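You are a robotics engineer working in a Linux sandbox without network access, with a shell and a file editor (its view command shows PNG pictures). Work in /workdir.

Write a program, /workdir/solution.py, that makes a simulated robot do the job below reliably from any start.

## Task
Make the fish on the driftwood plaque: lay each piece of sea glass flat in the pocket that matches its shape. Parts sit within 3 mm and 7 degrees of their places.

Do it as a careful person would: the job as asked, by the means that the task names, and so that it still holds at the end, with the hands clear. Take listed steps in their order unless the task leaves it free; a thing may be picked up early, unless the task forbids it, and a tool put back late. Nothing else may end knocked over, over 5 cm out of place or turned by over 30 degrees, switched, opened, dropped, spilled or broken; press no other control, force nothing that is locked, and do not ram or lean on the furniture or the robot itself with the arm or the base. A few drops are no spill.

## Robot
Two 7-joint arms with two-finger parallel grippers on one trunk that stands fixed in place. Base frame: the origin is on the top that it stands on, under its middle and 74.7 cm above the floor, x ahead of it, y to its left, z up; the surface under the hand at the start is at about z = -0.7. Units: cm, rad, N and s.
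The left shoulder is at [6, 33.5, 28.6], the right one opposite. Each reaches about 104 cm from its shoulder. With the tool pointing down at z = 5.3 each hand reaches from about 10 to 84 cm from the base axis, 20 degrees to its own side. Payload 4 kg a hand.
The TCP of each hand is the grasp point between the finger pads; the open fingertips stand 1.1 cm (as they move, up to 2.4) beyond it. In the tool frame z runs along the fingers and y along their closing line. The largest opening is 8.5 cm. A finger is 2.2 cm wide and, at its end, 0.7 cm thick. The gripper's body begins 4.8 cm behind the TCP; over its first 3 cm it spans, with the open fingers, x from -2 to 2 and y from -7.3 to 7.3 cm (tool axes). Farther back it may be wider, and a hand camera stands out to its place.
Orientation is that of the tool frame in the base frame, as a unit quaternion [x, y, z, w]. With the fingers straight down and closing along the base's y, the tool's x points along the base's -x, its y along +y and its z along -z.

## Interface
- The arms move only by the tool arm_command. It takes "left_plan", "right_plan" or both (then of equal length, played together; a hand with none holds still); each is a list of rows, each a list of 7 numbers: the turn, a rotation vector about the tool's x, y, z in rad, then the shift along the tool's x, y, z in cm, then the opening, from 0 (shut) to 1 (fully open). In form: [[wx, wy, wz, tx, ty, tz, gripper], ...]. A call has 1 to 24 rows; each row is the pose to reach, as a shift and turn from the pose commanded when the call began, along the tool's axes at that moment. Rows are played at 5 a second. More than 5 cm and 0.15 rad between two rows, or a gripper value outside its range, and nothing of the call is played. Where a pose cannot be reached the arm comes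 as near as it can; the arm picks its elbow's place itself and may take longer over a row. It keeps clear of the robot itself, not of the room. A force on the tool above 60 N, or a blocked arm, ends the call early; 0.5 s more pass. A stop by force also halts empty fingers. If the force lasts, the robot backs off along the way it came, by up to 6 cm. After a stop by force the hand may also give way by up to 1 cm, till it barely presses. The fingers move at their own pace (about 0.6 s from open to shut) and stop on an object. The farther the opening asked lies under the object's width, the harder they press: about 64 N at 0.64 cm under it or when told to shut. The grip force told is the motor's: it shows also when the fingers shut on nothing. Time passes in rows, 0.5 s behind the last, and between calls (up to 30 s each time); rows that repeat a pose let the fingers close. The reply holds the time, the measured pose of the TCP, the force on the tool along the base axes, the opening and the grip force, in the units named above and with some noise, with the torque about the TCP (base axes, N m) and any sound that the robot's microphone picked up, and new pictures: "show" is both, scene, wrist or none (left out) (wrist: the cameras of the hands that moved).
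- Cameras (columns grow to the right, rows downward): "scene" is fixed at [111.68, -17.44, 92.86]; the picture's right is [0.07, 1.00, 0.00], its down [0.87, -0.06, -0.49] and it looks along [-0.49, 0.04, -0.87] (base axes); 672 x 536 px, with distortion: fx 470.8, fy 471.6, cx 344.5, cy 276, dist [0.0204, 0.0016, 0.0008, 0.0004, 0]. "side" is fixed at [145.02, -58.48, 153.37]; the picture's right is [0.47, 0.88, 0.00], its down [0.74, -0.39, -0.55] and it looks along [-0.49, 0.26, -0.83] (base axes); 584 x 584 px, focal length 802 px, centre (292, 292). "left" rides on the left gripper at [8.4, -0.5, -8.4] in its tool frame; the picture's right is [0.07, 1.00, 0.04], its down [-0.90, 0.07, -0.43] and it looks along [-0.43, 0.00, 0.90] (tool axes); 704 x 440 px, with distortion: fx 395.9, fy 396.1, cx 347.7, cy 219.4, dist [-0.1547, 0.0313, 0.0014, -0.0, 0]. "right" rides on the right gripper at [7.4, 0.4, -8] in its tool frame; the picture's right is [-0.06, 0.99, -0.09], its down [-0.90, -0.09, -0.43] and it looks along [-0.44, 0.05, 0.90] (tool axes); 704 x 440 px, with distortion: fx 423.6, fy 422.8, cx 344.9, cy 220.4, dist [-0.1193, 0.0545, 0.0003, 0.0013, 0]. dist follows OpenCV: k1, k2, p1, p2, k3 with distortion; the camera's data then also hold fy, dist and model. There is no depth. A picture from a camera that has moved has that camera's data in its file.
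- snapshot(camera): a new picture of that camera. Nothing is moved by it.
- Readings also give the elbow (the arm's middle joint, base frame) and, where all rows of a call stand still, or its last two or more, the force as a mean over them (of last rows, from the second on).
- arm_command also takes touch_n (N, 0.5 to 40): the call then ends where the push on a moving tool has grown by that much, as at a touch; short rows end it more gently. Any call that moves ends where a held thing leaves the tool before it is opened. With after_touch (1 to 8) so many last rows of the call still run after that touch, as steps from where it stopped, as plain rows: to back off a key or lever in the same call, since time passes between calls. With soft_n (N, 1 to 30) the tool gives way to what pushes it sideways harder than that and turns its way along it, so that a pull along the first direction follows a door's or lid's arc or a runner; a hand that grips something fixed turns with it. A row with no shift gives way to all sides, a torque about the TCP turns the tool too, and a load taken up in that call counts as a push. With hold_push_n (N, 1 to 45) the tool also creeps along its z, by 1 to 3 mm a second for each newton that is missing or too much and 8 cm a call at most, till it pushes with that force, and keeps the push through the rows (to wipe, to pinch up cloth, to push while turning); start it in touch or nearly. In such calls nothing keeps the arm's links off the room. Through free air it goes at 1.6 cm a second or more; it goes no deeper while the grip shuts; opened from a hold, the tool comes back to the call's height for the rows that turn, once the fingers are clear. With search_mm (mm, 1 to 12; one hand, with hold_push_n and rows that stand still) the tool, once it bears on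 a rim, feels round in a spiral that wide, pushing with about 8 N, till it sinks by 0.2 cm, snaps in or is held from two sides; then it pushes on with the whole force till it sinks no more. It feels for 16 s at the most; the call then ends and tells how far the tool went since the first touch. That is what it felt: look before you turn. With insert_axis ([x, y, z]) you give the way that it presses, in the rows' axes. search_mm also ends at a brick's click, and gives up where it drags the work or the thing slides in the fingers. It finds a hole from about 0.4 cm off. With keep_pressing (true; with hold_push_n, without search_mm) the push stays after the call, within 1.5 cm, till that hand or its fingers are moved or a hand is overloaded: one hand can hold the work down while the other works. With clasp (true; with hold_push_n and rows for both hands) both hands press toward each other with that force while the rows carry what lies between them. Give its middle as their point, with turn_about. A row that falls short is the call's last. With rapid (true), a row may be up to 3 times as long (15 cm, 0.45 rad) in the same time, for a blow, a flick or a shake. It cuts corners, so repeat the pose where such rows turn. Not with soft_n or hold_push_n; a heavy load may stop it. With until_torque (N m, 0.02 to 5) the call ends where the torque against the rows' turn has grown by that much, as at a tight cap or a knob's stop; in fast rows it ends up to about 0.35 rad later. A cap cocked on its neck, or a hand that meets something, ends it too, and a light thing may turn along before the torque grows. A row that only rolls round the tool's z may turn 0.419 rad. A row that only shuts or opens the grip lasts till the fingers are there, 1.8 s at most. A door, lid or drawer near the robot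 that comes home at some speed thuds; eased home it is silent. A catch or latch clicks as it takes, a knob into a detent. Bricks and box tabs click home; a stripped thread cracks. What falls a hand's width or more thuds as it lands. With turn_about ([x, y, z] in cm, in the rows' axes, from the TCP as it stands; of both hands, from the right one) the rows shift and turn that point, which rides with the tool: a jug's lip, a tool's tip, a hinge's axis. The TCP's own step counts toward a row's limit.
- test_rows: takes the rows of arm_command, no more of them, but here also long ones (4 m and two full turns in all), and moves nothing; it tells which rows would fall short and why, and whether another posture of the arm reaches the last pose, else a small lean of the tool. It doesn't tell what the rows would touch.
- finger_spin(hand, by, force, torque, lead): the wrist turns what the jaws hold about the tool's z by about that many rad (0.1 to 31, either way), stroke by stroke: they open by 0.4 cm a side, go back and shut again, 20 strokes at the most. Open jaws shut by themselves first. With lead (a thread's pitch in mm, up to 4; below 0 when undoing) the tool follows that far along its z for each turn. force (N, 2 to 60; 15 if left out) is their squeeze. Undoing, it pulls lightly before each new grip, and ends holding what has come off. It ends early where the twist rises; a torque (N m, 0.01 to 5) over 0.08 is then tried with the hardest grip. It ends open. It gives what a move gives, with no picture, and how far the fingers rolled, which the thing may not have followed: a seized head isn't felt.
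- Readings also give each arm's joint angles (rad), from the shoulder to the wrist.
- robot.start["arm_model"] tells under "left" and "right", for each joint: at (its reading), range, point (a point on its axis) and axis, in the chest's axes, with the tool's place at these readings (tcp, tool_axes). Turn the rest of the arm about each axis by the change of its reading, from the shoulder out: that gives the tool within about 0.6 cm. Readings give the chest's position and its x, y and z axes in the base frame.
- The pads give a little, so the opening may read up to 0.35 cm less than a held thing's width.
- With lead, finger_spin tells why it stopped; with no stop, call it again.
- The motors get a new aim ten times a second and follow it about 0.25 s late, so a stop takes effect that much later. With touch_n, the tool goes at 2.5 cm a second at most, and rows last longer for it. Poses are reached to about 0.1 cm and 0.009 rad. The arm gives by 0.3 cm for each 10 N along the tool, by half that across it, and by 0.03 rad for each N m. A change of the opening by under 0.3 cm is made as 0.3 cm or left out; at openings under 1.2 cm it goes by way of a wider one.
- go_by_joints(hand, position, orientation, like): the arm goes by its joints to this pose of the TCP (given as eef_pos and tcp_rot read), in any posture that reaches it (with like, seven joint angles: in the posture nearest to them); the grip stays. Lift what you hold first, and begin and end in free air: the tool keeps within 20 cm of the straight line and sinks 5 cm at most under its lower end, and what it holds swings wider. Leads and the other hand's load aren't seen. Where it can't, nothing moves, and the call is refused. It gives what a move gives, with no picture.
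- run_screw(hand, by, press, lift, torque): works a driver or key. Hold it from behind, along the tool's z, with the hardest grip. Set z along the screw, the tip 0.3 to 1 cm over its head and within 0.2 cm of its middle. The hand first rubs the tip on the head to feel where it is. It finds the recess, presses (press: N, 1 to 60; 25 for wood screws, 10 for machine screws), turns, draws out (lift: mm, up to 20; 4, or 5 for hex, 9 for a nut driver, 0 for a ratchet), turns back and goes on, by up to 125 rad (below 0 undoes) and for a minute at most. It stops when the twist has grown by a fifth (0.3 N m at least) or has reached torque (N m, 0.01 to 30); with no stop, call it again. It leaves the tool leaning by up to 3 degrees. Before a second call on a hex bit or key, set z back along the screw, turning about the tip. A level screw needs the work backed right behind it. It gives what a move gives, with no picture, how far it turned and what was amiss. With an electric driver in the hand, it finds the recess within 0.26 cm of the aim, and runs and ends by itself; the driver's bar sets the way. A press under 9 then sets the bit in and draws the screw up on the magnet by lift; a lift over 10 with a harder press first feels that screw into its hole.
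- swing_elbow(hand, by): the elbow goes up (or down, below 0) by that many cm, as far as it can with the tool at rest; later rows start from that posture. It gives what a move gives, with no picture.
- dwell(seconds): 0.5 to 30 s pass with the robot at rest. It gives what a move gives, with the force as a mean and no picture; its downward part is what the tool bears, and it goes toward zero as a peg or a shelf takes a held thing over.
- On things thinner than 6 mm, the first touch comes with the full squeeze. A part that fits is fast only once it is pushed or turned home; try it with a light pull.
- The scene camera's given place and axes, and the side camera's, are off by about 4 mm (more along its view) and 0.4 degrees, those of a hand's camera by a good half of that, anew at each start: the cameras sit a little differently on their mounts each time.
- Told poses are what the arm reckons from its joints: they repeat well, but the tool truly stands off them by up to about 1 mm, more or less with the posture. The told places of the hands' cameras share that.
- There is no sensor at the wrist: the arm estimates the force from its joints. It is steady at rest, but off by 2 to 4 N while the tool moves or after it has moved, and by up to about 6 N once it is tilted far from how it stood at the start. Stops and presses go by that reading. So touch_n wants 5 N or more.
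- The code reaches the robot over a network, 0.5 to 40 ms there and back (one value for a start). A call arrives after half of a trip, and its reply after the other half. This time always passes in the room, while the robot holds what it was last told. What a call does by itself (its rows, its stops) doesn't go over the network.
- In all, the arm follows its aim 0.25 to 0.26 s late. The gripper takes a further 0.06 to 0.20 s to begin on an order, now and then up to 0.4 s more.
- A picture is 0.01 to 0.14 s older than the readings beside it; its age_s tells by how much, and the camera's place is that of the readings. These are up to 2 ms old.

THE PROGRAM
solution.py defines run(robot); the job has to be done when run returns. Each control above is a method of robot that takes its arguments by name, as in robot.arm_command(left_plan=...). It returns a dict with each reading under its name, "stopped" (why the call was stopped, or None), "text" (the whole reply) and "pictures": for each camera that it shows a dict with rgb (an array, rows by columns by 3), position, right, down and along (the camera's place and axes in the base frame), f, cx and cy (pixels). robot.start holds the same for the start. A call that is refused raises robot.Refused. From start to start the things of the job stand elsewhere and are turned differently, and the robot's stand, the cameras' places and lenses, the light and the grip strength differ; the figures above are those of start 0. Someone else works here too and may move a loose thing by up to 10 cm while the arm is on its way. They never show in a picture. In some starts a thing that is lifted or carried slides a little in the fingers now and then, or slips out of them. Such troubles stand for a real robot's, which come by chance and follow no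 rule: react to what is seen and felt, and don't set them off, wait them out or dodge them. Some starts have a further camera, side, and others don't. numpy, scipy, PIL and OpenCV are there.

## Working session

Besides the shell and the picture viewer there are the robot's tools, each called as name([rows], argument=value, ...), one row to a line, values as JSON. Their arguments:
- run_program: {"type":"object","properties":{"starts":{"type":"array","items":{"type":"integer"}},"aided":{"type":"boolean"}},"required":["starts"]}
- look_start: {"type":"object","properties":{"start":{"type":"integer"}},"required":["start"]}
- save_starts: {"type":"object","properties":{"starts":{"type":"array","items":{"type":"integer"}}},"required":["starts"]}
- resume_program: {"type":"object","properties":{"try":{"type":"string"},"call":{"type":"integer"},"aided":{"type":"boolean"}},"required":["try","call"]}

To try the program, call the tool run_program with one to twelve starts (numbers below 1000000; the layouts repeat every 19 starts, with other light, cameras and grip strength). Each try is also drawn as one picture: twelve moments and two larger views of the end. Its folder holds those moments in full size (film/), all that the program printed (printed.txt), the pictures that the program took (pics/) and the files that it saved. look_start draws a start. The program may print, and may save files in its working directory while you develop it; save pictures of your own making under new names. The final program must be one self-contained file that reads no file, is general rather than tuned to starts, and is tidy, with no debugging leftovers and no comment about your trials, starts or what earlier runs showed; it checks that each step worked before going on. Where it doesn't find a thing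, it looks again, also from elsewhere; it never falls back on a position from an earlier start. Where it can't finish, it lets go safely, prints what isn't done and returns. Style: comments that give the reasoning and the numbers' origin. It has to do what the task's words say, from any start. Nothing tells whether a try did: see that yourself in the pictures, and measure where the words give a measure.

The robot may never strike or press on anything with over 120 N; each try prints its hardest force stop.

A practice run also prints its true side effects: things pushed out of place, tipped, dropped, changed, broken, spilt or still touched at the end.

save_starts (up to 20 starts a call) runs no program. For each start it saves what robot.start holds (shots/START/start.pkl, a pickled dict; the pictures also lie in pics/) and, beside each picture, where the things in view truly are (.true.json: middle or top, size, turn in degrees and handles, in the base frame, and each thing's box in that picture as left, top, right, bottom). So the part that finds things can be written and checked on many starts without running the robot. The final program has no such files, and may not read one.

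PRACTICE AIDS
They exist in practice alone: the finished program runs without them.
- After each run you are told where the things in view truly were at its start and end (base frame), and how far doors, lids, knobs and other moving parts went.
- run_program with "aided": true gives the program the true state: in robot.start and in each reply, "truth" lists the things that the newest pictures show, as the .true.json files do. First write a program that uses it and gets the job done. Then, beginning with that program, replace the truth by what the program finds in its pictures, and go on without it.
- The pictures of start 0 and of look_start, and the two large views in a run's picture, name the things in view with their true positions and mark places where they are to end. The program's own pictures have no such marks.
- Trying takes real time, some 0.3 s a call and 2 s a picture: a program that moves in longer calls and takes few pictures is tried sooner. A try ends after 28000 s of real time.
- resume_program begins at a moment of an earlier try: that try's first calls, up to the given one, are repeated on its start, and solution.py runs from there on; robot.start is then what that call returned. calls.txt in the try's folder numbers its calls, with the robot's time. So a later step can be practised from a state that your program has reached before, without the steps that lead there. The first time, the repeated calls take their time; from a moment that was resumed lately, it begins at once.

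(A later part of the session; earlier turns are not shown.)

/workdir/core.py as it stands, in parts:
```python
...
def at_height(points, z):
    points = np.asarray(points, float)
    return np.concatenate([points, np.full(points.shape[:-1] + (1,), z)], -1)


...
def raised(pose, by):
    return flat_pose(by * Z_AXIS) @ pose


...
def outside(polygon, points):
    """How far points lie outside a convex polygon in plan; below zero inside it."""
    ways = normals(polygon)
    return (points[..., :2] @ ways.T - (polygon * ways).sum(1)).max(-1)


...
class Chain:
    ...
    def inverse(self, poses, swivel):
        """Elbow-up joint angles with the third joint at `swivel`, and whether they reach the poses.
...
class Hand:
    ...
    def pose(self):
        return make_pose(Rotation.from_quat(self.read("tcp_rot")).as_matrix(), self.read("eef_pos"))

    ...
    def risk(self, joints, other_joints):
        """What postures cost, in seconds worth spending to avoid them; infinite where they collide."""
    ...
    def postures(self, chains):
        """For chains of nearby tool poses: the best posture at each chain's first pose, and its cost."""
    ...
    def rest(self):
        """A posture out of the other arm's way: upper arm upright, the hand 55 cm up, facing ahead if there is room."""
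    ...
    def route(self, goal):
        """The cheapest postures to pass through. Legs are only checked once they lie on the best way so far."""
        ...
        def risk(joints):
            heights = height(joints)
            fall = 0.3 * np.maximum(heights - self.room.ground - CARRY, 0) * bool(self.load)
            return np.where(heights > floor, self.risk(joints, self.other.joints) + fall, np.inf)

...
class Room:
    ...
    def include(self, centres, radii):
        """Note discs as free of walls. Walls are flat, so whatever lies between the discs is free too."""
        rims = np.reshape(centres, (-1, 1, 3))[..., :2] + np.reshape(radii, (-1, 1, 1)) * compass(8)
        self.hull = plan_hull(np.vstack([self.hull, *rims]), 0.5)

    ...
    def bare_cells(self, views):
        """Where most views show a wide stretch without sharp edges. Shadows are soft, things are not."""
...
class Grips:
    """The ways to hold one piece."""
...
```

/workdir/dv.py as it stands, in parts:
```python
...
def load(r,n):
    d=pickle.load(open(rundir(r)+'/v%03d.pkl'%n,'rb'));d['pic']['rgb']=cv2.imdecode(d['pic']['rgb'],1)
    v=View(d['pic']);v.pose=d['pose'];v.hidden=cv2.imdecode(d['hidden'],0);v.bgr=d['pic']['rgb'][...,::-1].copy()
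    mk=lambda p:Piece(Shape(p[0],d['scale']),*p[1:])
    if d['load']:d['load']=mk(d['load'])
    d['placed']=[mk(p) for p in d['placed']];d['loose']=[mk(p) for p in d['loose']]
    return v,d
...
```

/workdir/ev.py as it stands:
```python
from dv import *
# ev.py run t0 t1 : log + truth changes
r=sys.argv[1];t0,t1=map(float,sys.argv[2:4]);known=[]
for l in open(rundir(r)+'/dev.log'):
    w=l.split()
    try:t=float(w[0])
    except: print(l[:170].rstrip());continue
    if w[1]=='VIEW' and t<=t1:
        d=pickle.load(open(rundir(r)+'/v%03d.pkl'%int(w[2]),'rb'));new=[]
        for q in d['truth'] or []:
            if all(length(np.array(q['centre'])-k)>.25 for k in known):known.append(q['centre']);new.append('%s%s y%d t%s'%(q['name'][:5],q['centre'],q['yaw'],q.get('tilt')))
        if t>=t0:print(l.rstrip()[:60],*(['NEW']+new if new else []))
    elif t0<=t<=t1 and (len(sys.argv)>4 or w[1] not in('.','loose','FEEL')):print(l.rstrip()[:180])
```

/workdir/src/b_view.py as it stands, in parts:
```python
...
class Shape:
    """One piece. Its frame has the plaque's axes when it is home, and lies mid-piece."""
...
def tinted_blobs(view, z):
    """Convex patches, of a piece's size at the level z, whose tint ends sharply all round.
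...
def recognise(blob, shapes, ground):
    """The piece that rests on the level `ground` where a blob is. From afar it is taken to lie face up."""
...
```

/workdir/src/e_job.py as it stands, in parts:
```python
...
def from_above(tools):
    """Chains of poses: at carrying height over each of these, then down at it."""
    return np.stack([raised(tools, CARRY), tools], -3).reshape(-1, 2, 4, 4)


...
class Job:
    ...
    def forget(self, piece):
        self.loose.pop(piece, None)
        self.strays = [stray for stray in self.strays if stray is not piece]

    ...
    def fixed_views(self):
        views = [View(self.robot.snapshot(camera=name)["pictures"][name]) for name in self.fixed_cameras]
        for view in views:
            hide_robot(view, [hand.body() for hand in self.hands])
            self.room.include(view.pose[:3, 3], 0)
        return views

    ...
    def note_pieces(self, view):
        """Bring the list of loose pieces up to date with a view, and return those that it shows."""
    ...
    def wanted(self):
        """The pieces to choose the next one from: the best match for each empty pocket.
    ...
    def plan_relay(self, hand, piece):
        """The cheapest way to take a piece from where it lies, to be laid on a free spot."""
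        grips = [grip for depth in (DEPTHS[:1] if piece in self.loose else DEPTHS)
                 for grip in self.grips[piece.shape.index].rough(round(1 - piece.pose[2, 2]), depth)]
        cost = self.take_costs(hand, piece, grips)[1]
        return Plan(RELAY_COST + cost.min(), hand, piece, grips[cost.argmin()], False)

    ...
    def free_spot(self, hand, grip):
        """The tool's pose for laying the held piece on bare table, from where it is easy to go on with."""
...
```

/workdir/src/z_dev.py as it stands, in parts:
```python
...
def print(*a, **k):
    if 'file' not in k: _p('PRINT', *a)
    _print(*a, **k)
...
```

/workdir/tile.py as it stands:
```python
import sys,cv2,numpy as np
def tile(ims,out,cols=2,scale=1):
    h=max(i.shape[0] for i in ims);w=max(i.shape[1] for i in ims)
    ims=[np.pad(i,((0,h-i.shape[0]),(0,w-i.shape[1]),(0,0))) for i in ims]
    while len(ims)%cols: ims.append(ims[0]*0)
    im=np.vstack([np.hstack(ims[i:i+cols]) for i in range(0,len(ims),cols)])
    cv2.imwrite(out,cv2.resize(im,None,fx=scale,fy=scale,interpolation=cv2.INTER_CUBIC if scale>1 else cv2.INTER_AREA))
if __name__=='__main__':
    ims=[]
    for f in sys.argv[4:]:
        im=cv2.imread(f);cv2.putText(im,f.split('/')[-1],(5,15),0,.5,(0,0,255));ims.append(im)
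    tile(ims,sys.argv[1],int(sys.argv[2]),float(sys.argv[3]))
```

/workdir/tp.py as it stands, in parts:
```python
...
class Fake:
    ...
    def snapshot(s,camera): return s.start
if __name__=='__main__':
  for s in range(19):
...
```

run_program(starts=[100,101,102,103,104,105,106,107,108,109,110,111], aided=true)

```text
start 100: the program ran to its end; ended at 433 s after 218 calls; force stops 0; side effects: none; picture: runs/014_start100/film.png
truly, at the start (base frame, cm): sea glass piece middle [27.8, 28.0, 0.4], turned -179.0 degrees; sea glass piece middle [22.2, 11.8, 0.4], turned -17.0 degrees; sea glass piece middle [61.5, -12.9, 0.4], turned 130.0 degrees; sea glass piece middle [56.3, 11.9, 0.4], turned -102.0 degrees; sea glass piece middle [31.1, -25.0, 0.4], turned 49.0 degrees; sea glass piece middle [25.5, 45.0, 0.4], turned 40.0 degrees; sea glass piece middle [20.8, -16.5, 0.4], turned 58.0 degrees; sea glass piece middle [19.8, -7.5, 0.4], turned -35.0 degrees; sea glass piece middle [37.6, -15.1, 0.4], turned -89.0 degrees; sea glass piece middle [56.6, 23.6, 0.4], turned 72.0 degrees; pottery shard middle [42.7, -34.6, 0.0], turned -93.0 degrees; mug middle [63.9, -41.0, 4.4], turned -69.0 degrees; driftwood plaque middle [38.3, 5.5, 0.7], turned -99.0 degrees; pottery shard middle [46.3, 38.7, 0.0], turned 121.0 degrees
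truly, at the end (base frame, cm): sea glass piece middle [40.3, 17.1, 2.0], turned -99.0 degrees; sea glass piece middle [39.5, 12.4, 2.0], turned -98.0 degrees; sea glass piece middle [38.9, 8.9, 2.0], turned -99.0 degrees; sea glass piece middle [38.3, 5.2, 2.0], turned -99.0 degrees; sea glass piece middle [37.6, 0.7, 2.0], turned -100.0 degrees; sea glass piece middle [39.5, -5.4, 2.0], turned -98.0 degrees; sea glass piece middle [34.0, -4.3, 2.0], turned -99.0 degrees; sea glass piece middle [44.4, 6.0, 2.0], turned -99.0 degrees; sea glass piece middle [32.9, 9.5, 2.0], turned -100.0 degrees; sea glass piece middle [46.1, 16.7, 2.0], turned -100.0 degrees
The fish is complete.
sim 433 s, real 320 s, cpu 21 s

start 101: the program ran to its end; ended at 497 s after 253 calls; force stops 0; side effects: none; picture: runs/014_start101/film.png
truly, at the start (base frame, cm): sea glass piece middle [32.9, -50.6, 0.1], turned -97.0 degrees; sea glass piece middle [33.8, -28.5, 0.1], turned -122.0 degrees; sea glass piece middle [24.0, 25.2, 0.1], turned 164.0 degrees; sea glass piece middle [44.5, -27.3, 0.1], turned -71.0 degrees; sea glass piece middle [16.3, 9.0, 0.1], turned 132.0 degrees; sea glass piece middle [-8.9, -11.4, 0.1], turned -101.0 degrees; sea glass piece middle [2.5, -18.7, 0.1], turned 0.0 degrees; sea glass piece middle [-10.7, 7.4, 0.1], turned -1.0 degrees; sea glass piece middle [16.8, -45.0, 0.1], turned -68.0 degrees; sea glass piece middle [37.6, -13.7, 0.1], turned -72.0 degrees; pottery shard middle [52.9, -33.5, -0.2], turned 98.0 degrees; mug middle [72.6, -30.9, 4.4], turned -54.0 degrees
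truly, at the end (base frame, cm): sea glass piece middle [15.0, -2.6, 1.6], turned -59.0 degrees; sea glass piece middle [17.3, -6.3, 1.6], turned -58.0 degrees; sea glass piece middle [18.8, -9.0, 1.6], turned -58.0 degrees; sea glass piece middle [20.6, -11.8, 1.6], turned -58.0 degrees; sea glass piece middle [22.9, -15.3, 1.6], turned -58.0 degrees; sea glass piece middle [27.8, -18.4, 1.6], turned -58.0 degrees; sea glass piece middle [23.3, -21.0, 1.6], turned -58.0 degrees; sea glass piece middle [24.3, -7.6, 1.6], turned -58.0 degrees; sea glass piece middle [14.4, -12.0, 1.6], turned -59.0 degrees; sea glass piece middle [19.1, 0.7, 1.6], turned -58.0 degrees
The fish is complete.
sim 497 s, real 361 s, cpu 30 s

start 102: the program ran to its end; ended at 481 s after 236 calls; force stops 0; side effects: none; picture: runs/014_start102/film.png
truly, at the start (base frame, cm): sea glass piece middle [16.3, 31.4, 0.4], turned 66.0 degrees; sea glass piece middle [40.4, -28.3, 0.4], turned -12.0 degrees; sea glass piece middle [42.9, 21.7, 0.4], turned 172.0 degrees; sea glass piece middle [21.3, 39.5, 0.4], turned -164.0 degrees; sea glass piece middle [8.4, -19.5, 0.4], turned 44.0 degrees; sea glass piece middle [19.5, -3.5, 0.4], turned -174.0 degrees; sea glass piece middle [29.2, -31.5, 0.4], turned 139.0 degrees; sea glass piece middle [17.0, -25.0, 0.4], turned 175.0 degrees; sea glass piece middle [20.9, 22.2, 0.4], turned 140.0 degrees; sea glass piece middle [32.4, -23.9, 0.4], turned -31.0 degrees; driftwood plaque middle [37.2, 0.6, 0.7], turned -89.0 degrees; pottery shard middle [35.0, 32.2, 0.1], turned 7.0 degrees; pottery shard middle [55.9, -29.1, 0.1], turned -112.0 degrees; plant saucer middle [52.5, 47.0, 1.1], turned -57.0 degrees
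truly, at the end (base frame, cm): sea glass piece middle [37.2, 11.1, 1.9], turned -90.0 degrees; sea glass piece middle [37.2, 6.8, 1.9], turned -89.0 degrees; sea glass piece middle [37.1, 3.7, 1.9], turned -89.0 degrees; sea glass piece middle [37.2, 0.4, 1.9], turned -89.0 degrees; sea glass piece middle [37.4, -3.7, 1.9], turned -89.0 degrees; sea glass piece middle [39.8, -8.7, 1.9], turned -89.0 degrees; sea glass piece middle [34.9, -8.7, 1.9], turned -89.0 degrees; sea glass piece middle [42.5, 2.0, 1.9], turned -89.0 degrees; sea glass piece middle [31.8, 3.4, 1.9], turned -90.0 degrees; sea glass piece middle [42.3, 11.7, 1.9], turned -89.0 degrees
the fingers didn't close on the head as planned
The fish is complete.
sim 480 s, real 351 s, cpu 25 s

start 103: the program ran to its end; ended at 555 s after 278 calls; force stops 0; side effects: none; picture: runs/014_start103/film.png
truly, at the start (base frame, cm): sea glass piece middle [24.8, 15.6, 0.0], turned -77.0 degrees; sea glass piece middle [53.5, 9.2, 0.0], turned 173.0 degrees; sea glass piece middle [48.1, -30.3, 0.0], turned -100.0 degrees; sea glass piece middle [38.8, -57.9, 0.0], turned -6.0 degrees; sea glass piece middle [57.1, -19.6, 0.0], turned -83.0 degrees; sea glass piece middle [3.9, 21.0, 0.0], turned -71.0 degrees; sea glass piece middle [30.5, 30.1, 0.0], turned 168.0 degrees; sea glass piece middle [25.0, -43.8, 0.0], turned 15.0 degrees; sea glass piece middle [10.5, 1.7, 0.0], turned 13.0 degrees; sea glass piece middle [15.7, -32.1, 0.0], turned -60.0 degrees; pottery shard middle [37.4, 16.3, -0.4], turned -44.0 degrees; driftwood plaque middle [32.0, -8.6, 0.3], turned -81.0 degrees; plant saucer middle [55.7, 37.1, 0.8], turned -72.0 degrees; pottery shard middle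 [52.3, -39.9, -0.4], turned -134.0 degrees
truly, at the end (base frame, cm): sea glass piece middle [30.3, 2.7, 1.6], turned -80.0 degrees; sea glass piece middle [31.1, -1.9, 1.6], turned -81.0 degrees; sea glass piece middle [31.5, -5.3, 1.6], turned -81.0 degrees; sea glass piece middle [32.1, -8.8, 1.6], turned -81.0 degrees; sea glass piece middle [32.9, -13.2, 1.6], turned -81.0 degrees; sea glass piece middle [36.5, -18.2, 1.6], turned -81.0 degrees; sea glass piece middle [31.0, -19.0, 1.6], turned -81.0 degrees; sea glass piece middle [37.5, -6.3, 1.6], turned -81.0 degrees; sea glass piece middle [25.9, -6.5, 1.6], turned -81.0 degrees; sea glass piece middle [35.7, 4.1, 1.6], turned -82.0 degrees
the back fin is not where it was seen
the fingers didn't close on the upper tail fin as planned
The fish is complete.
sim 555 s, real 398 s, cpu 34 s

start 104: the program ran to its end; ended at 574 s after 286 calls; force stops 0; side effects: none; picture: runs/014_start104/film.png
truly, at the start (base frame, cm): sea glass piece middle [14.0, 7.7, 0.4], turned 74.0 degrees; sea glass piece middle [50.5, 1.4, 0.4], turned -49.0 degrees; sea glass piece middle [49.3, -20.8, 0.4], turned -13.0 degrees; sea glass piece middle [19.0, -37.8, 0.4], turned -19.0 degrees; sea glass piece middle [24.9, 35.4, 0.4], turned -128.0 degrees; sea glass piece middle [16.4, 26.7, 0.4], turned -75.0 degrees; sea glass piece middle [50.3, 18.8, 0.4], turned 150.0 degrees; sea glass piece middle [14.1, -24.2, 0.4], turned -176.0 degrees; sea glass piece middle [10.9, -3.4, 0.4], turned 84.0 degrees; sea glass piece middle [53.2, -6.7, 0.4], turned 106.0 degrees; plant saucer middle [63.5, 36.1, 1.0], turned 179.0 degrees; pottery shard middle [39.5, 27.6, 0.0], turned -72.0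 degrees; driftwood plaque middle [33.6, -2.0, 0.7], turned -91.0 degrees; pottery shard middle [35.9, -31.3, 0.0], turned 83.0 degrees
truly, at the end (base frame, cm): sea glass piece middle [34.0, 9.8, 2.0], turned -92.0 degrees; sea glass piece middle [33.8, 5.0, 2.0], turned -91.0 degrees; sea glass piece middle [33.7, 1.4, 2.0], turned -91.0 degrees; sea glass piece middle [33.7, -2.3, 2.0], turned -91.0 degrees; sea glass piece middle [33.6, -6.8, 2.0], turned -91.0 degrees; sea glass piece middle [36.3, -12.7, 2.0], turned -90.0 degrees; sea glass piece middle [30.6, -12.4, 2.0], turned -91.0 degrees; sea glass piece middle [39.7, -0.6, 2.0], turned -91.0 degrees; sea glass piece middle [27.7, 1.3, 2.0], turned -92.0 degrees; sea glass piece middle [39.8, 10.4, 2.0], turned -92.0 degrees
the lower tail fin has shifted in the fingers
the tail root has shifted in the fingers
The fish is complete.
sim 574 s, real 405 s, cpu 30 s

start 105: the program ran to its end; ended at 433 s after 236 calls; force stops 0; side effects: none; picture: runs/014_start105/film.png
truly, at the start (base frame, cm): sea glass piece middle [14.9, 14.5, 0.5], turned 81.0 degrees; sea glass piece middle [42.1, 20.9, 0.5], turned -131.0 degrees; sea glass piece middle [33.6, -37.2, 0.5], turned -168.0 degrees; sea glass piece middle [39.4, -44.3, 0.5], turned -29.0 degrees; sea glass piece middle [24.2, -44.5, 0.5], turned -21.0 degrees; sea glass piece middle [4.3, 17.0, 0.5], turned -99.0 degrees; sea glass piece middle [50.8, -6.9, 0.5], turned 18.0 degrees; sea glass piece middle [23.8, -33.0, 0.5], turned -116.0 degrees; sea glass piece middle [18.9, -5.8, 0.5], turned -29.0 degrees; sea glass piece middle [32.1, 20.4, 0.5], turned 88.0 degrees; driftwood plaque middle [32.7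, -3.2, 0.8], turned -90.0 degrees; pottery shard middle [45.8, -38.8, 0.2], turned 104.0 degrees; mug middle [63.2, -54.0, 5.0], turned -156.0 degrees; pottery shard middle [42.6, 34.7, 0.2], turned -12.0 degrees
truly, at the end (base frame, cm): sea glass piece middle [32.8, 7.4, 1.9], turned -90.0 degrees; sea glass piece middle [32.8, 3.1, 1.9], turned -89.0 degrees; sea glass piece middle [32.7, 0.0, 1.9], turned -90.0 degrees; sea glass piece middle [32.8, -3.3, 1.9], turned -90.0 degrees; sea glass piece middle [32.9, -7.5, 1.9], turned -90.0 degrees; sea glass piece middle [35.3, -12.6, 1.9], turned -90.0 degrees; sea glass piece middle [30.2, -12.4, 1.9], turned -90.0 degrees; sea glass piece middle [38.1, -1.8, 1.9], turned -90.0 degrees; sea glass piece middle [27.3, -0.3, 1.9], turned -90.0 degrees; sea glass piece middle [38.0, 8.0, 1.9], turned -90.0 degrees
the head has shifted in the fingers
The fish is complete.
sim 433 s, real 329 s, cpu 25 s

start 106: the program ran to its end; ended at 437 s after 223 calls; force stops 0; side effects: none; picture: runs/014_start106/film.png
truly, at the start (base frame, cm): sea glass piece middle [31.8, 16.3, 0.0], turned 48.0 degrees; sea glass piece middle [29.7, -28.1, 0.0], turned 93.0 degrees; sea glass piece middle [53.2, 4.4, 0.0], turned -7.0 degrees; sea glass piece middle [53.6, -3.6, 0.0], turned 10.0 degrees; sea glass piece middle [50.5, -29.9, 0.0], turned 87.0 degrees; sea glass piece middle [15.1, -11.7, 0.0], turned 121.0 degrees; sea glass piece middle [26.5, -48.8, 0.0], turned 64.0 degrees; sea glass piece middle [15.5, -19.2, 0.0], turned 113.0 degrees; sea glass piece middle [38.3, 30.1, 0.0], turned -66.0 degrees; sea glass piece middle [16.2, -29.7, 0.0], turned -26.0 degrees; pottery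 shard middle [46.3, 23.7, -0.3], turned -71.0 degrees; driftwood plaque middle [34.3, -5.6, 0.3], turned -106.0 degrees; pottery shard middle [33.6, -43.7, -0.3], turned -107.0 degrees; plant saucer middle [68.4, 29.3, 0.7], turned -155.0 degrees; mug middle [60.5, -54.7, 3.7], turned -122.0 degrees
truly, at the end (base frame, cm): sea glass piece middle [37.4, 5.2, 1.6], turned -106.0 degrees; sea glass piece middle [36.3, 0.8, 1.6], turned -105.0 degrees; sea glass piece middle [35.3, -2.5, 1.6], turned -106.0 degrees; sea glass piece middle [34.4, -5.8, 1.6], turned -105.0 degrees; sea glass piece middle [33.2, -9.9, 1.6], turned -105.0 degrees; sea glass piece middle [34.3, -16.0, 1.6], turned -105.0 degrees; sea glass piece middle [29.2, -14.3, 1.6], turned -106.0 degrees; sea glass piece middle [40.2, -5.8, 1.6], turned -105.0 degrees; sea glass piece middle [29.8, -1.1, 1.6], turned -106.0 degrees; sea glass piece middle [42.9, 4.3, 1.6], turned -104.0 degrees
The fish is complete.
sim 437 s, real 319 s, cpu 21 s

start 107: the program ran to its end; ended at 496 s after 249 calls; force stops 0; side effects: none; picture: runs/014_start107/film.png
truly, at the start (base frame, cm): sea glass piece middle [28.7, 17.2, 0.7], turned 102.0 degrees; sea glass piece middle [18.0, -49.0, 0.7], turned -97.0 degrees; sea glass piece middle [22.1, 11.3, 0.7], turned 118.0 degrees; sea glass piece middle [50.3, -12.2, 0.7], turned 34.0 degrees; sea glass piece middle [20.4, 22.9, 0.7], turned 134.0 degrees; sea glass piece middle [37.8, 14.9, 0.7], turned -121.0 degrees; sea glass piece middle [18.3, -24.1, 0.7], turned -162.0 degrees; sea glass piece middle [9.8, 21.0, 0.7], turned 166.0 degrees; sea glass piece middle [47.8, -23.7, 0.7], turned 33.0 degrees; sea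 glass piece middle [32.2, -31.5, 0.7], turned 151.0 degrees; driftwood plaque middle [30.9, -8.7, 1.0], turned -83.0 degrees; pottery shard middle [34.1, 27.1, 0.4], turned -64.0 degrees; plant saucer middle [54.7, 36.3, 1.5], turned -61.0 degrees; pottery shard middle [48.6, -46.3, 0.3], turned 19.0 degrees; mug middle [64.9, -44.3, 4.9], turned -69.0 degrees
truly, at the end (base frame, cm): sea glass piece middle [29.8, 1.9, 2.1], turned -83.0 degrees; sea glass piece middle [30.2, -2.4, 2.1], turned -83.0 degrees; sea glass piece middle [30.7, -5.6, 2.1], turned -83.0 degrees; sea glass piece middle [31.0, -8.9, 2.1], turned -83.0 degrees; sea glass piece middle [31.5, -13.0, 2.1], turned -83.0 degrees; sea glass piece middle [34.7, -17.8, 2.1], turned -82.0 degrees; sea glass piece middle [29.6, -18.3, 2.1], turned -83.0 degrees; sea glass piece middle [36.1, -6.8, 2.1], turned -83.0 degrees; sea glass piece middle [25.2, -6.4, 2.1], turned -84.0 degrees; sea glass piece middle [34.9, 3.1, 2.1], turned -84.0 degrees
the lower tail fin slipped out of the fingers
the back fin has shifted in the fingers
The fish is complete.
sim 496 s, real 367 s, cpu 27 s

start 108: the program ran to its end; ended at 496 s after 241 calls; force stops 0; side effects: none; picture: runs/014_start108/film.png
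truly, at the start (base frame, cm): sea glass piece middle [33.9, 56.1, 0.6], turned -146.0 degrees; sea glass piece middle [47.7, -25.6, 0.6], turned -83.0 degrees; sea glass piece middle [58.2, 18.8, 0.6], turned 93.0 degrees; sea glass piece middle [31.0, -25.9, 0.6], turned -57.0 degrees; sea glass piece middle [39.7, 28.0, 0.6], turned 158.0 degrees; sea glass piece middle [13.0, 23.0, 0.6], turned -142.0 degrees; sea glass piece middle [19.9, -17.3, 0.6], turned -144.0 degrees; sea glass piece middle [12.7, -21.3, 0.6], turned 128.0 degrees; sea glass piece middle [49.1, 28.8, 0.6], turned 131.0 degrees; sea glass piece middle [18.0, -1.2, 0.6], turned 23.0 degrees; driftwood plaque middle [35.2, 8.1, 0.9], turned -103.0 degrees; pottery shard middle [58.3, 40.2, 0.2], turned 128.0 degrees; plant saucer middle [77.9, 44.5, 1.3], turned 177.0 degrees
truly, at the end (base frame, cm): sea glass piece middle [37.9, 18.7, 2.1], turned -104.0 degrees; sea glass piece middle [36.8, 14.3, 2.1], turned -103.0 degrees; sea glass piece middle [35.9, 11.1, 2.1], turned -103.0 degrees; sea glass piece middle [35.2, 7.8, 2.1], turned -104.0 degrees; sea glass piece middle [34.3, 3.7, 2.1], turned -103.0 degrees; sea glass piece middle [35.6, -2.1, 2.1], turned -103.0 degrees; sea glass piece middle [30.5, -0.7, 2.1], turned -103.0 degrees; sea glass piece middle [41.0, 8.1, 2.1], turned -103.0 degrees; sea glass piece middle [30.5, 12.2, 2.1], turned -104.0 degrees; sea glass piece middle [43.2, 18.0, 2.1], turned -104.0 degrees
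the rear slice has shifted in the fingers
The fish is complete.
sim 496 s, real 358 s, cpu 24 s

start 109: the program ran to its end; ended at 551 s after 278 calls; force stops 0; side effects: none; picture: runs/014_start109/film.png
truly, at the start (base frame, cm): sea glass piece middle [38.0, 18.0, 0.5], turned 137.0 degrees; sea glass piece middle [9.5, -11.0, 0.5], turned -109.0 degrees; sea glass piece middle [52.3, 17.6, 0.5], turned -128.0 degrees; sea glass piece middle [52.3, -6.2, 0.5], turned 125.0 degrees; sea glass piece middle [38.3, 25.8, 0.5], turned -33.0 degrees; sea glass piece middle [41.9, -46.0, 0.5], turned -59.0 degrees; sea glass piece middle [4.0, -15.1, 0.5], turned -173.0 degrees; sea glass piece middle [22.4, -28.4, 0.5], turned 62.0 degrees; sea glass piece middle [3.2, -23.2, 0.5], turned -151.0 degrees; sea glass piece middle [7.3, 9.3, 0.5], turned -87.0 degrees; pottery shard middle [45.2, 26.0, 0.1], turned -68.0 degrees; driftwood plaque middle [35.4, -5.6, 0.8], turned -103.0 degrees; pottery shard middle [42.2, -38.2, 0.1], turned 89.0 degrees; plant saucer middle [72.4, 37.0, 1.2], turned -107.0 degrees
truly, at the end (base frame, cm): sea glass piece middle [38.3, 5.5, 2.0], turned -104.0 degrees; sea glass piece middle [37.2, 1.0, 2.0], turned -104.0 degrees; sea glass piece middle [36.3, -2.4, 2.0], turned -103.0 degrees; sea glass piece middle [35.4, -5.7, 2.0], turned -104.0 degrees; sea glass piece middle [34.5, -10.1, 2.0], turned -104.0 degrees; sea glass piece middle [35.8, -16.2, 2.0], turned -104.0 degrees; sea glass piece middle [30.5, -14.7, 2.0], turned -104.0 degrees; sea glass piece middle [41.4, -5.5, 2.0], turned -104.0 degrees; sea glass piece middle [30.5, -1.3, 2.0], turned -104.0 degrees; sea glass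 piece middle [43.8, 4.9, 2.0], turned -103.0 degrees
the middle slice has shifted in the fingers
the fingers didn't close on the bubble as planned
no clear way for the right arm
no clear way for the right arm
no clear way for the right arm
the belly fin has shifted in the fingers
The fish is complete.
sim 551 s, real 415 s, cpu 53 s

start 110: the program ran to its end; ended at 539 s after 278 calls; force stops 0; side effects: none; picture: runs/014_start110/film.png
truly, at the start (base frame, cm): sea glass piece middle [47.7, 34.8, -0.2], turned 48.0 degrees; sea glass piece middle [22.6, -14.2, -0.2], turned -67.0 degrees; sea glass piece middle [13.8, 1.6, -0.2], turned 4.0 degrees; sea glass piece middle [51.1, 11.6, -0.2], turned -78.0 degrees; sea glass piece middle [24.6, 26.5, -0.2], turned 112.0 degrees; sea glass piece middle [42.2, 1.6, -0.2], turned 164.0 degrees; sea glass piece middle [14.7, -10.7, -0.2], turned -89.0 degrees; sea glass piece middle [31.4, -27.9, -0.2], turned 76.0 degrees; sea glass piece middle [3.9, -22.7, -0.2], turned 176.0 degrees; sea glass piece middle [-2.5, 25.1, -0.2], turned -31.0 degrees; plant saucer middle [44.2, 56.5, 0.5], turned -84.0 degrees; driftwood plaque middle [26.4, 5.9, 0.1], turned -77.0 degrees; pottery shard middle [50.3, -25.0, -0.5], turned -117.0 degrees; mug middle [64.4, -31.1, 4.0], turned -145.0 degrees; pottery shard middle [22.6, 43.2, -0.5], turned 122.0 degrees
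truly, at the end (base frame, cm): sea glass piece middle [23.9, 16.7, 1.3], turned -77.0 degrees; sea glass piece middle [25.0, 12.3, 1.3], turned -77.0 degrees; sea glass piece middle [25.7, 9.1, 1.3], turned -77.0 degrees; sea glass piece middle [26.4, 5.8, 1.3], turned -77.0 degrees; sea glass piece middle [27.4, 1.6, 1.3], turned -77.0 degrees; sea glass piece middle [31.2, -3.0, 1.3], turned -77.0 degrees; sea glass piece middle [26.1, -4.2, 1.3], turned -77.0 degrees; sea glass piece middle [31.5, 8.5, 1.3], turned -77.0 degrees; sea glass piece middle [20.2, 7.5, 1.3], turned -78.0 degrees; sea glass piece middle [29.1, 18.5, 1.3], turned -77.0 degrees
the back fin has shifted in the fingers
The fish is complete.
sim 539 s, real 396 s, cpu 30 s

start 111: the program ran to its end; ended at 384 s after 200 calls; force stops 0; side effects: none; picture: runs/014_start111/film.png
truly, at the start (base frame, cm): sea glass piece middle [50.9, -18.8, 0.2], turned 66.0 degrees; sea glass piece middle [35.3, 23.5, 0.2], turned 161.0 degrees; sea glass piece middle [54.5, -4.6, 0.2], turned 74.0 degrees; sea glass piece middle [37.5, -28.0, 0.2], turned 56.0 degrees; sea glass piece middle [28.1, 18.6, 0.2], turned -151.0 degrees; sea glass piece middle [60.3, -27.1, 0.2], turned -93.0 degrees; sea glass piece middle [63.5, 2.4, 0.2], turned -109.0 degrees; sea glass piece middle [16.8, -13.7, 0.2], turned -17.0 degrees; sea glass piece middle [50.9, 1.5, 0.2], turned -65.0 degrees; sea glass piece middle [30.8, -48.4, 0.2], turned 132.0 degrees; pottery shard middle [45.3, -42.2, -0.1], turned 14.0 degrees; pottery shard middle [52.0, 27.7, -0.1], turned -112.0 degrees; driftwood plaque middle [35.0, -8.3, 0.5], turned -97.0 degrees; mug middle [57.7, -59.4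, 4.3], turned -166.0 degrees
truly, at the end (base frame, cm): sea glass piece middle [36.4, 2.1, 1.6], turned -98.0 degrees; sea glass piece middle [35.9, -2.2, 1.6], turned -97.0 degrees; sea glass piece middle [35.4, -5.2, 1.6], turned -97.0 degrees; sea glass piece middle [35.0, -8.5, 1.6], turned -97.0 degrees; sea glass piece middle [34.6, -12.5, 1.6], turned -97.0 degrees; sea glass piece middle [36.4, -17.9, 1.6], turned -97.0 degrees; sea glass piece middle [31.6, -17.1, 1.6], turned -97.0 degrees; sea glass piece middle [40.5, -7.6, 1.6], turned -97.0 degrees; sea glass piece middle [30.1, -4.9, 1.6], turned -97.0 degrees; sea glass piece middle [41.6, 2.1, 1.6], turned -96.0 degrees
The fish is complete.
sim 384 s, real 286 s, cpu 19 s
```

```bash
cd /workdir && python3 rep.py 14 | sed 's/look_after<[a-z_<]*//g' | grep '==\|!\|Z.*Z' | grep -v "^ *[0-9]* #[0-9] [lr] c[0-9.]* [^!]*Z[^!Z]*![0-9.]* The fish" | cut -c1-300; grep -n "PRINT" runs/014_start109/dev.log
```

```text
== runs/014_start100
== runs/014_start101
== runs/014_start102
 406 #0 r RELAY lean -0.45 c51.5 !407.8 the fingers didn't close on the head as planned !435.0  [15.857 31.343 1.64
== runs/014_start103
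 225 #6 r c8.6 h.85/+6 p.87 h.95/-2 Z+10 T-4 home.98/3 !257.4 the back fin is not where it was seen
 324 #5 r RELAY lean -0.45 c65.3 !324.8 the fingers didn't close on the upper tail fin as planned !351.6  [ 2.658 21.054 1.41
== runs/014_start104
 144 #6 l c9.8 h.80/+5 p.92 h.88/+40 !158.3 the lower tail fin has shifted in the fingers
 212 #4 r c5.4 h.94/-1 p.98 h.97/-41 !222.1 the tail root has shifted in the fingers
== runs/014_start105
 217 #0 r c8.2 h.92/+3 p.79 h.95/-29 !230.0 the head has shifted in the fingers
== runs/014_start106
== runs/014_start107
 273 #6 l c24.2 !275.4 the lower tail fin slipped out of the fingers
 321 #7 r c31.5 h.98/-2 p.93 h.83/+15 !336.3 the back fin has shifted in the fingers
== runs/014_start108
 111 #3 l c5.4 h.97/+4 p.94 h.53/-19 Z+72 Z+59 p.94 h.96/-42 !128.9 the rear slice has shifted in the fingers
== runs/014_start109
 129 #2 l c5.6 h.95/-1 p.96 h.99/-25 !136.9 the middle slice has shifted in the fingers
 358 #9 r RELAY lean -0.30 c54.6 !359.5 the fingers didn't close on the bubble as planned
 409 #8 r RELAY lean -0.60 c62.5 !411.5 no clear way for the right arm !419.6 no clear way for the right arm !427.4 no clear way for the right arm
 492 #8 l c8.6 h.96/-3 p.79 h.97/-26 !499.0 the belly fin has shifted in the fingers
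== runs/014_start110
 165 #5 l c7.9 h.82/+4 p.99 h.78/+6 Z+29 Z+32 p.97 h.77/+5 Z+29 Z+28 Z+59 Z+22 T-6 home.95/7
 217 #7 l c10.2 h.96/+6 p.90 h.93/-19 !232.1 the back fin has shifted in the fingers
== runs/014_start111
145: 136.9 PRINT the middle slice has shifted in the fingers
361: 359.5 PRINT the fingers didn't close on the bubble as planned
415: 411.5 PRINT no clear way for the right arm
417: 419.6 PRINT no clear way for the right arm
419: 427.4 PRINT no clear way for the right arm
475: 499.0 PRINT the belly fin has shifted in the fingers
536: 550.6 PRINT The fish is complete.
```

```bash
cd /workdir && python3 ev.py 14:109 403 480 all | cut -c1-200 | grep -v "fit_plaque"|head -40; echo; python3 ev.py 14:109 355 366 all | cut -c1-200; echo; python3 ev.py 14:102 402 437 | cut -c1-200;  python3 ev.py 14:103 320 353 | cut -c1-200; python3 ev.py 14:103 255 262 | cut -c1-200
```

```text
 404.6   . go_ r travel<reach<approach<move_a_piece<fill_pockets<pe [2.62, -23.21, 6.78] F [-1.2, 4.4, 0.2] gap 8.53 0.1 dq 0.05
 405.5   . arm r look<approach<move_a_piece<fill_pockets<persist [2.6, -23.19, 6.85] F [-1.2, 4.1, 0.1] gap 8.53 0.2 q3 0.35
 405.5 VIEW 55 approach<move_a_piece<fill_pockets<persist
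 405.5 seen v55 t0.1 #8(3.18 -23.52 0.41 -150.5):1.00
 405.5 PLAN #8 right cost 62.5 w 3.62 gripcost 7.2 lean -0.60 t0.3 grasp (2.72 -23.24 2.50 143.4) RELAY
 407.0   . arm r move<take<move_a_piece<fill_pockets<persist [2.79, -23.25, 4.5] F [-0.7, 3.6, 0.4] gap 4.72 0.0 q3 0.31
 408.9   . arm r feel_to<take<move_a_piece<fill_pockets<persist [2.74, -23.28, 2.49] F [-1.2, 3.4, 1.1] gap 4.72 0.1 q3 0.28
 408.9 FEEL take<move_a_piece<fill_pockets<persist False rest [ 0.027  0.024 -0.032]
 410.2   . arm r set_gap<take<move_a_piece<fill_pockets<persist [2.73, -23.27, 2.5] F [-1.0, 3.4, 1.3] gap 3.67 21.1 q3 0.28
 411.5   . arm r move<take<move_a_piece<fill_pockets<persist [2.75, -23.24, 6.86] F [-1.0, 3.0, -0.3] gap 3.67 22.1 q3 0.33
 411.5 PRINT no clear way for the right arm
 419.6   . arm r move<recover<persist<move_a_piece<fill_pockets<per [2.76, -23.27, 6.85] F [-0.8, 3.1, -0.2] gap 3.67 21.3 q3 0.33
 419.6 PRINT no clear way for the right arm
 427.4   . arm r move<recover<persist<move_a_piece<fill_pockets<per [2.76, -23.27, 6.85] F [-0.9, 3.0, -0.2] gap 3.67 21.6 q3 0.33
 427.4 PRINT no clear way for the right arm
 438.8   . arm r feel_to<recover<persist<move_a_piece<fill_pockets< [2.72, -23.28, 2.52] F [0.8, 3.0, -0.2] gap 3.67 21.7 q3 0.28
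 438.8 FEEL recover<persist<move_a_piece<fill_pockets<persist False rest [0.059 0.035 0.043]
 440.1   . arm r set_gap<let_go<recover<persist<move_a_piece<fill_p [2.7, -23.25, 2.51] F [0.2, 3.1, -1.5] gap 4.08 0.1 q3 0.28
 441.4   . arm r move<let_go<recover<persist<move_a_piece<fill_pock [2.73, -23.27, 6.78] F [-1.7, 2.4, -1.4] gap 4.08 0.0 q3 0.34
 442.7   . arm r look<look_after<recover<persist<move_a_piece<fill_ [2.73, -23.26, 6.76] F [-1.6, 2.5, -1.3] gap 8.47 0.2 q3 0.34
 442.7 VIEW 56 look_after<recover<persist<move_a_piece<fill_
 442.7 seen v56 t0.1 #8(3.18 -23.47 0.41 -150.5):1.00
 442.7 PLAN #8 left cost 66.4 w 3.86 gripcost 5.4 lean -0.45 t0.3 grasp (3.31 -23.20 2.51 122.9) RELAY
 447.2   . go_ r travel<park<reach<approach<move_a_piece<fill_pocke [2.66, -23.22, 31.72] F [0.1, 2.6, -1.3] gap 8.47 0.1 dq 0.09
 450.2   . go_ r travel<park<reach<approach<move_a_piece<fill_pocke [9.47, -13.16, 37.76] F [-0.9, 1.7, -0.6] gap 8.47 0.0 dq 0.00
 453.0   . go_ r travel<park<reach<approach<move_a_piece<fill_pocke [27.11, -14.46, 46.08] F [-1.0, 0.9, -0.8] gap 8.47 0.1 dq 0.18
 456.3   . go_ r travel<park<reach<approach<move_a_piece<fill_pocke [39.13, -32.94, 55.89] F [-0.6, 2.8, 0.2] gap 8.47 0.0 dq 0.64
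 456.3 route 4 t0.6
 459.3   . go_ l travel<reach<approach<move_a_piece<fill_pockets<pe [39.48, 0.79, 44.32] F [1.8, 1.6, -1.8] gap 8.53 0.0 dq 0.06
 461.9   . go_ l travel<reach<approach<move_a_piece<fill_pockets<pe [3.24, -23.25, 31.74] F [0.7, 1.4, -1.4] gap 8.53 0.0 dq 0.01
 463.2   . go_ l travel<reach<approach<move_a_piece<fill_pockets<pe [3.29, -23.14, 22.79] F [-0.3, 1.8, -0.4] gap 8.53 0.0 dq 0.02
 464.5   . go_ l travel<reach<approach<move_a_piece<fill_pockets<pe [3.3, -23.17, 15.75] F [-0.1, 1.2, 0.3] gap 8.53 0.0 dq 0.02
 466.1   . go_ l travel<reach<approach<move_a_piece<fill_pockets<pe [3.27, -23.19, 6.76] F [-0.3, 1.1, -0.8] gap 8.53 0.1 dq 0.02
 467.0   . arm l look<approach<move_a_piece<fill_pockets<persist [3.3, -23.22, 6.78] F [-0.5, 1.0, -0.7] gap 8.53 0.1 q3 -0.42
 467.0 VIEW 57 approach<move_a_piece<fill_pockets<persist
 467.0 seen v57 t0.1 #8(3.09 -23.49 0.41 -150.5):0.98
 467.0 PLAN #8 left cost 57.2 w 3.86 gripcost 5.4 lean -0.45 t0.3 grasp (3.21 -23.21 2.51 122.9) RELAY
 468.5   . arm l move<take<move_a_piece<fill_pockets<persist [3.2, -23.2, 4.56] F [-0.2, 1.3, 0.2] gap 4.92 0.0 q3 -0.39
 470.4   . arm l feel_to<take<move_a_piece<fill_pockets<persist [3.21, -23.19, 2.54] F [-0.2, 1.4, 0.6] gap 4.92 0.1 q3 -0.35
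 470.4 FEEL take<move_a_piece<fill_pockets<persist False rest [-0.005 -0.011  0.038]

 356.3   . arm r move<take<move_a_piece<fill_pockets<persist [6.99, 9.44, 4.6] F [-1.2, 1.1, 0.3] gap 3.55 0.0 q3 -0.03
 358.2   . arm r feel_to<take<move_a_piece<fill_pockets<persist [7.01, 9.45, 2.61] F [-0.7, 0.9, 0.5] gap 3.55 0.0 q3 -0.03
 358.2 FEEL take<move_a_piece<fill_pockets<persist False rest [-0.008 -0.003  0.011]
 359.5   . arm r set_gap<take<move_a_piece<fill_pockets<persist [7.02, 9.45, 2.61] F [-0.7, 1.0, 0.4] gap 1.95 0.0 q3 -0.03
 359.5 PRINT the fingers didn't close on the bubble as planned
 360.6   . arm r set_gap<let_go<recover<persist<move_a_piece<fill_p [7.02, 9.45, 2.61] F [-0.7, 1.0, 0.4] gap 2.35 0.1 q3 -0.03
 361.9   . arm r move<let_go<recover<persist<move_a_piece<fill_pock [6.99, 9.42, 6.92] F [-0.8, 2.1, -1.0] gap 2.35 0.0 q3 -0.04
 363.2   . arm r look<look_after<recover<persist<move_a_piece<fill_ [6.98, 9.43, 6.93] F [-0.8, 2.0, -1.2] gap 8.53 0.1 q3 -0.04
 363.2 VIEW 50 look_after<recover<persist<move_a_piece<fill_ NEW sea g[13.3, 8.1, 0.5] y-87 t0
 363.2 seen v50 t0.1 #9(13.35 8.05 0.41 -87.6):1.00
 363.2 loose #9(68,58):0.58*1 #8(3,-23):0.94*3 #9(13,8):1.00*1
 363.2 PLAN #9 right cost 33.1 w 2.46 gripcost 0.0 lean 0.00 t0.1 grasp (13.44 8.20 2.78 149.3)

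 402.9 VIEW 51 approach<move_a_piece<fill_pockets<persist
 402.9 seen v51 t0.1 #0(16.53 31.58 0.39 66.6):0.97
 402.9 PLAN #0 right cost 51.5 w 4.55 gripcost 5.4 lean -0.45 t0.3 grasp (16.79 31.21 2.40 -9.1) RELAY
 407.8 PRINT the fingers didn't close on the head as planned
 411.6 VIEW 52 look_after<recover<persist<move_a_piece<fill_ NEW sea g[22.5, 29.8, 0.4] y66 t0
 411.6 seen v52 t0.1
 416.2 VIEW 53 look_at<inspect<look_after<recover<persist<mo
 416.2 route 1 t1.6
 423.7 VIEW 54 look_at<inspect<look_after<recover<persist<mo
 435.0 VIEW 55 look_at<inspect<look_after<recover<persist<mo
 435.0 seen v53 t0.1 #0(22.78 29.95 0.39 65.9):1.00
 435.0 seen v54 t0.1 #0(22.82 29.98 0.39 66.0):0.98
 435.0 seen v55 t0.1 #0(22.79 29.97 0.39 66.3):0.96
 435.0 INSPECTED look_after<recover<persist<move_a_piece<fill_pocke [15.857 31.343  1.643] strays [] empty [0]
 435.0 PLAN #0 right cost 28.8 w 4.62 gripcost 0.0 lean 0.00 t0.1 grasp (22.50 30.16 2.53 -124.3)
 320.0 VIEW 45 approach<move_a_piece<fill_pockets<persist
 320.0 seen v45 t0.1 #5(3.65 20.84 0.05 -71.0):0.99
 320.0 PLAN #5 right cost 65.3 w 2.83 gripcost 5.4 lean -0.45 t0.3 grasp (3.58 20.52 2.24 -31.4) RELAY
 324.8 PRINT the fingers didn't close on the upper tail fin as planned
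 329.0 VIEW 46 look_after<recover<persist<move_a_piece<fill_ NEW sea g[10.3, 25.5, 0.0] y-70 t0
 329.0 seen v46 t0.3 #5(9.95 25.32 0.05 -69.6):0.73
 334.4 VIEW 47 look_at<inspect<look_after<recover<persist<mo
 341.6 VIEW 48 look_at<inspect<look_after<recover<persist<mo
 341.6 route 1 t1.2
 351.6 VIEW 49 look_at<inspect<look_after<recover<persist<mo
 351.6 seen v47 t0.1 #5(9.95 25.35 0.05 -69.9):0.92
 351.6 seen v48 t0.2 #5(9.92 25.35 0.05 -69.6):0.84
 351.6 seen v49 t0.2 #5(9.93 25.35 0.05 -70.0):0.94
 351.6 INSPECTED look_after<recover<persist<move_a_piece<fill_pocke [ 2.658 21.054  1.413] strays [] empty [5, 8, 9]
 351.6 PLAN #8 right cost 63.1 w 2.85 gripcost 9.0 lean 0.75 t0.9 grasp (12.26 2.16 2.11 -165.4) RELAY
 257.4 VIEW 37 approach<move_a_piece<fill_pockets<persist
 257.4 seen v37 t0.2
 257.4 PRINT the back fin is not where it was seen
 261.0 VIEW 38 look_after<recover<persist<move_a_piece<fill_
 261.0 seen v38 t0.2 #7(25.28 -43.87 0.05 14.5):0.89 #9(15.65 -32.00 0.05 -60.3):0.85
 261.0 PLAN #7 right cost 50.8 w 5.10 gripcost 3.6 lean -0.30 t1.0 grasp (25.11 -44.17 1.93 -81.0) RELAY
```

```bash
cd /workdir && python3 dv.py 14:103 2 1 37 38; python3 - <<'P'
from dv import *
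v,d=load('14:103',37);S=[Shape(i,d['scale']) for i in range(10)]
for b in tinted_blobs(v,d['ground']+.7):
    p=recognise(b,S,d['ground']);print(b.middle,b.hue,len(b.outlines),p.shape.index,p.place,p.agreement,p.pose[2,2])
P
cat > tr2.py <<'P'
from tp import *
v,d=load('14:109',55)
j=Job(Fake(14));j.scale=d['scale'];j.plaque=d['plaque'];j.room.ground=d['ground'];j.shapes=[Shape(i,j.scale) for i in range(10)];j.grips=[Grips(s) for s in j.shapes]
j.fixed_views();j.room.include(at_height(j.border,0),10)
V=[load('14:109',n)[0] for n in range(3,13)];j.bare=j.room.bare_cells(V)
for x in V:j.note_pieces(x)
j.room.include([p.place for p in j.wanted()],8)
for p in list(j.loose):
    if p in j.wanted():j.bare|=outside(p.outline,j.room.grid)<2
j.loose={};j.placed={p.shape.index:replace(p,shape=j.shapes[p.shape.index]) for p in d['placed']}
L,h=j.hands;L.readings['left_joint angles']=L.rest();L.parked=True
q=h.chain.inverse(d['tool'][None],.33)[0][0];h.readings['right_joint angles']=q;h.readings['right_eef_pos']=d['tool'][:3,3];h.readings['right_tcp_rot']=Rotation.from_matrix(d['tool'][:3,:3]).as_quat()
p=j.note_pieces(v)[0];pl=j.plan_relay(h,p);print(q,pl.cost,h.risk(q[None],L.joints));j.forget(p)
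h.load=replace(p,pose=np.linalg.inv(pl.grip.tool))
goal=j.free_spot(h,pl.grip);g,c=h.postures(from_above(goal));print(goal[:3,3],g,c)
if __name__=='__main__':
  t=time.time()
  try:print(h.route(g[0]))
  except Setback as e:print(e)
  print(time.time()-t)
  for z in (0,2,4,9,16,25):
    qq,ok=h.chain.inverse(raised(d['tool'],z)[None],.33);print(z,qq,ok,h.risk(qq,L.joints))
P
python3 tr2.py
```

```text
[ 80.939 319.727] [0.5   0.866] 2 9 [ 15.643 -31.971   0.052] 0.5052894211576846 0.9999999967441788
[ 2.517  0.598  0.33   2.456 -0.019  0.691  0.319] 63.286454362161805 [0.]
[17.227 -8.514  2.501] [[ 1.101  0.745 -0.     1.868 -0.033  1.127 -0.03 ]] [0.]
no clear way for the right arm
7.057772874832153
0 [[ 2.517  0.598  0.33   2.456 -0.019  0.691  0.319]] [ True] [0.]
2 [[2.52  0.523 0.33  2.444 0.015 0.774 0.29 ]] [ True] [0.409]
4 [[2.525 0.45  0.33  2.428 0.041 0.86  0.267]] [ True] [0.]
9 [[2.542 0.283 0.33  2.371 0.085 1.08  0.228]] [ True] [2.102]
16 [[2.573 0.097 0.33  2.255 0.116 1.379 0.196]] [ True] [3.552]
25 [[ 2.617 -0.056  0.33   2.057  0.132  1.726  0.175]] [ True] [2.866]
```

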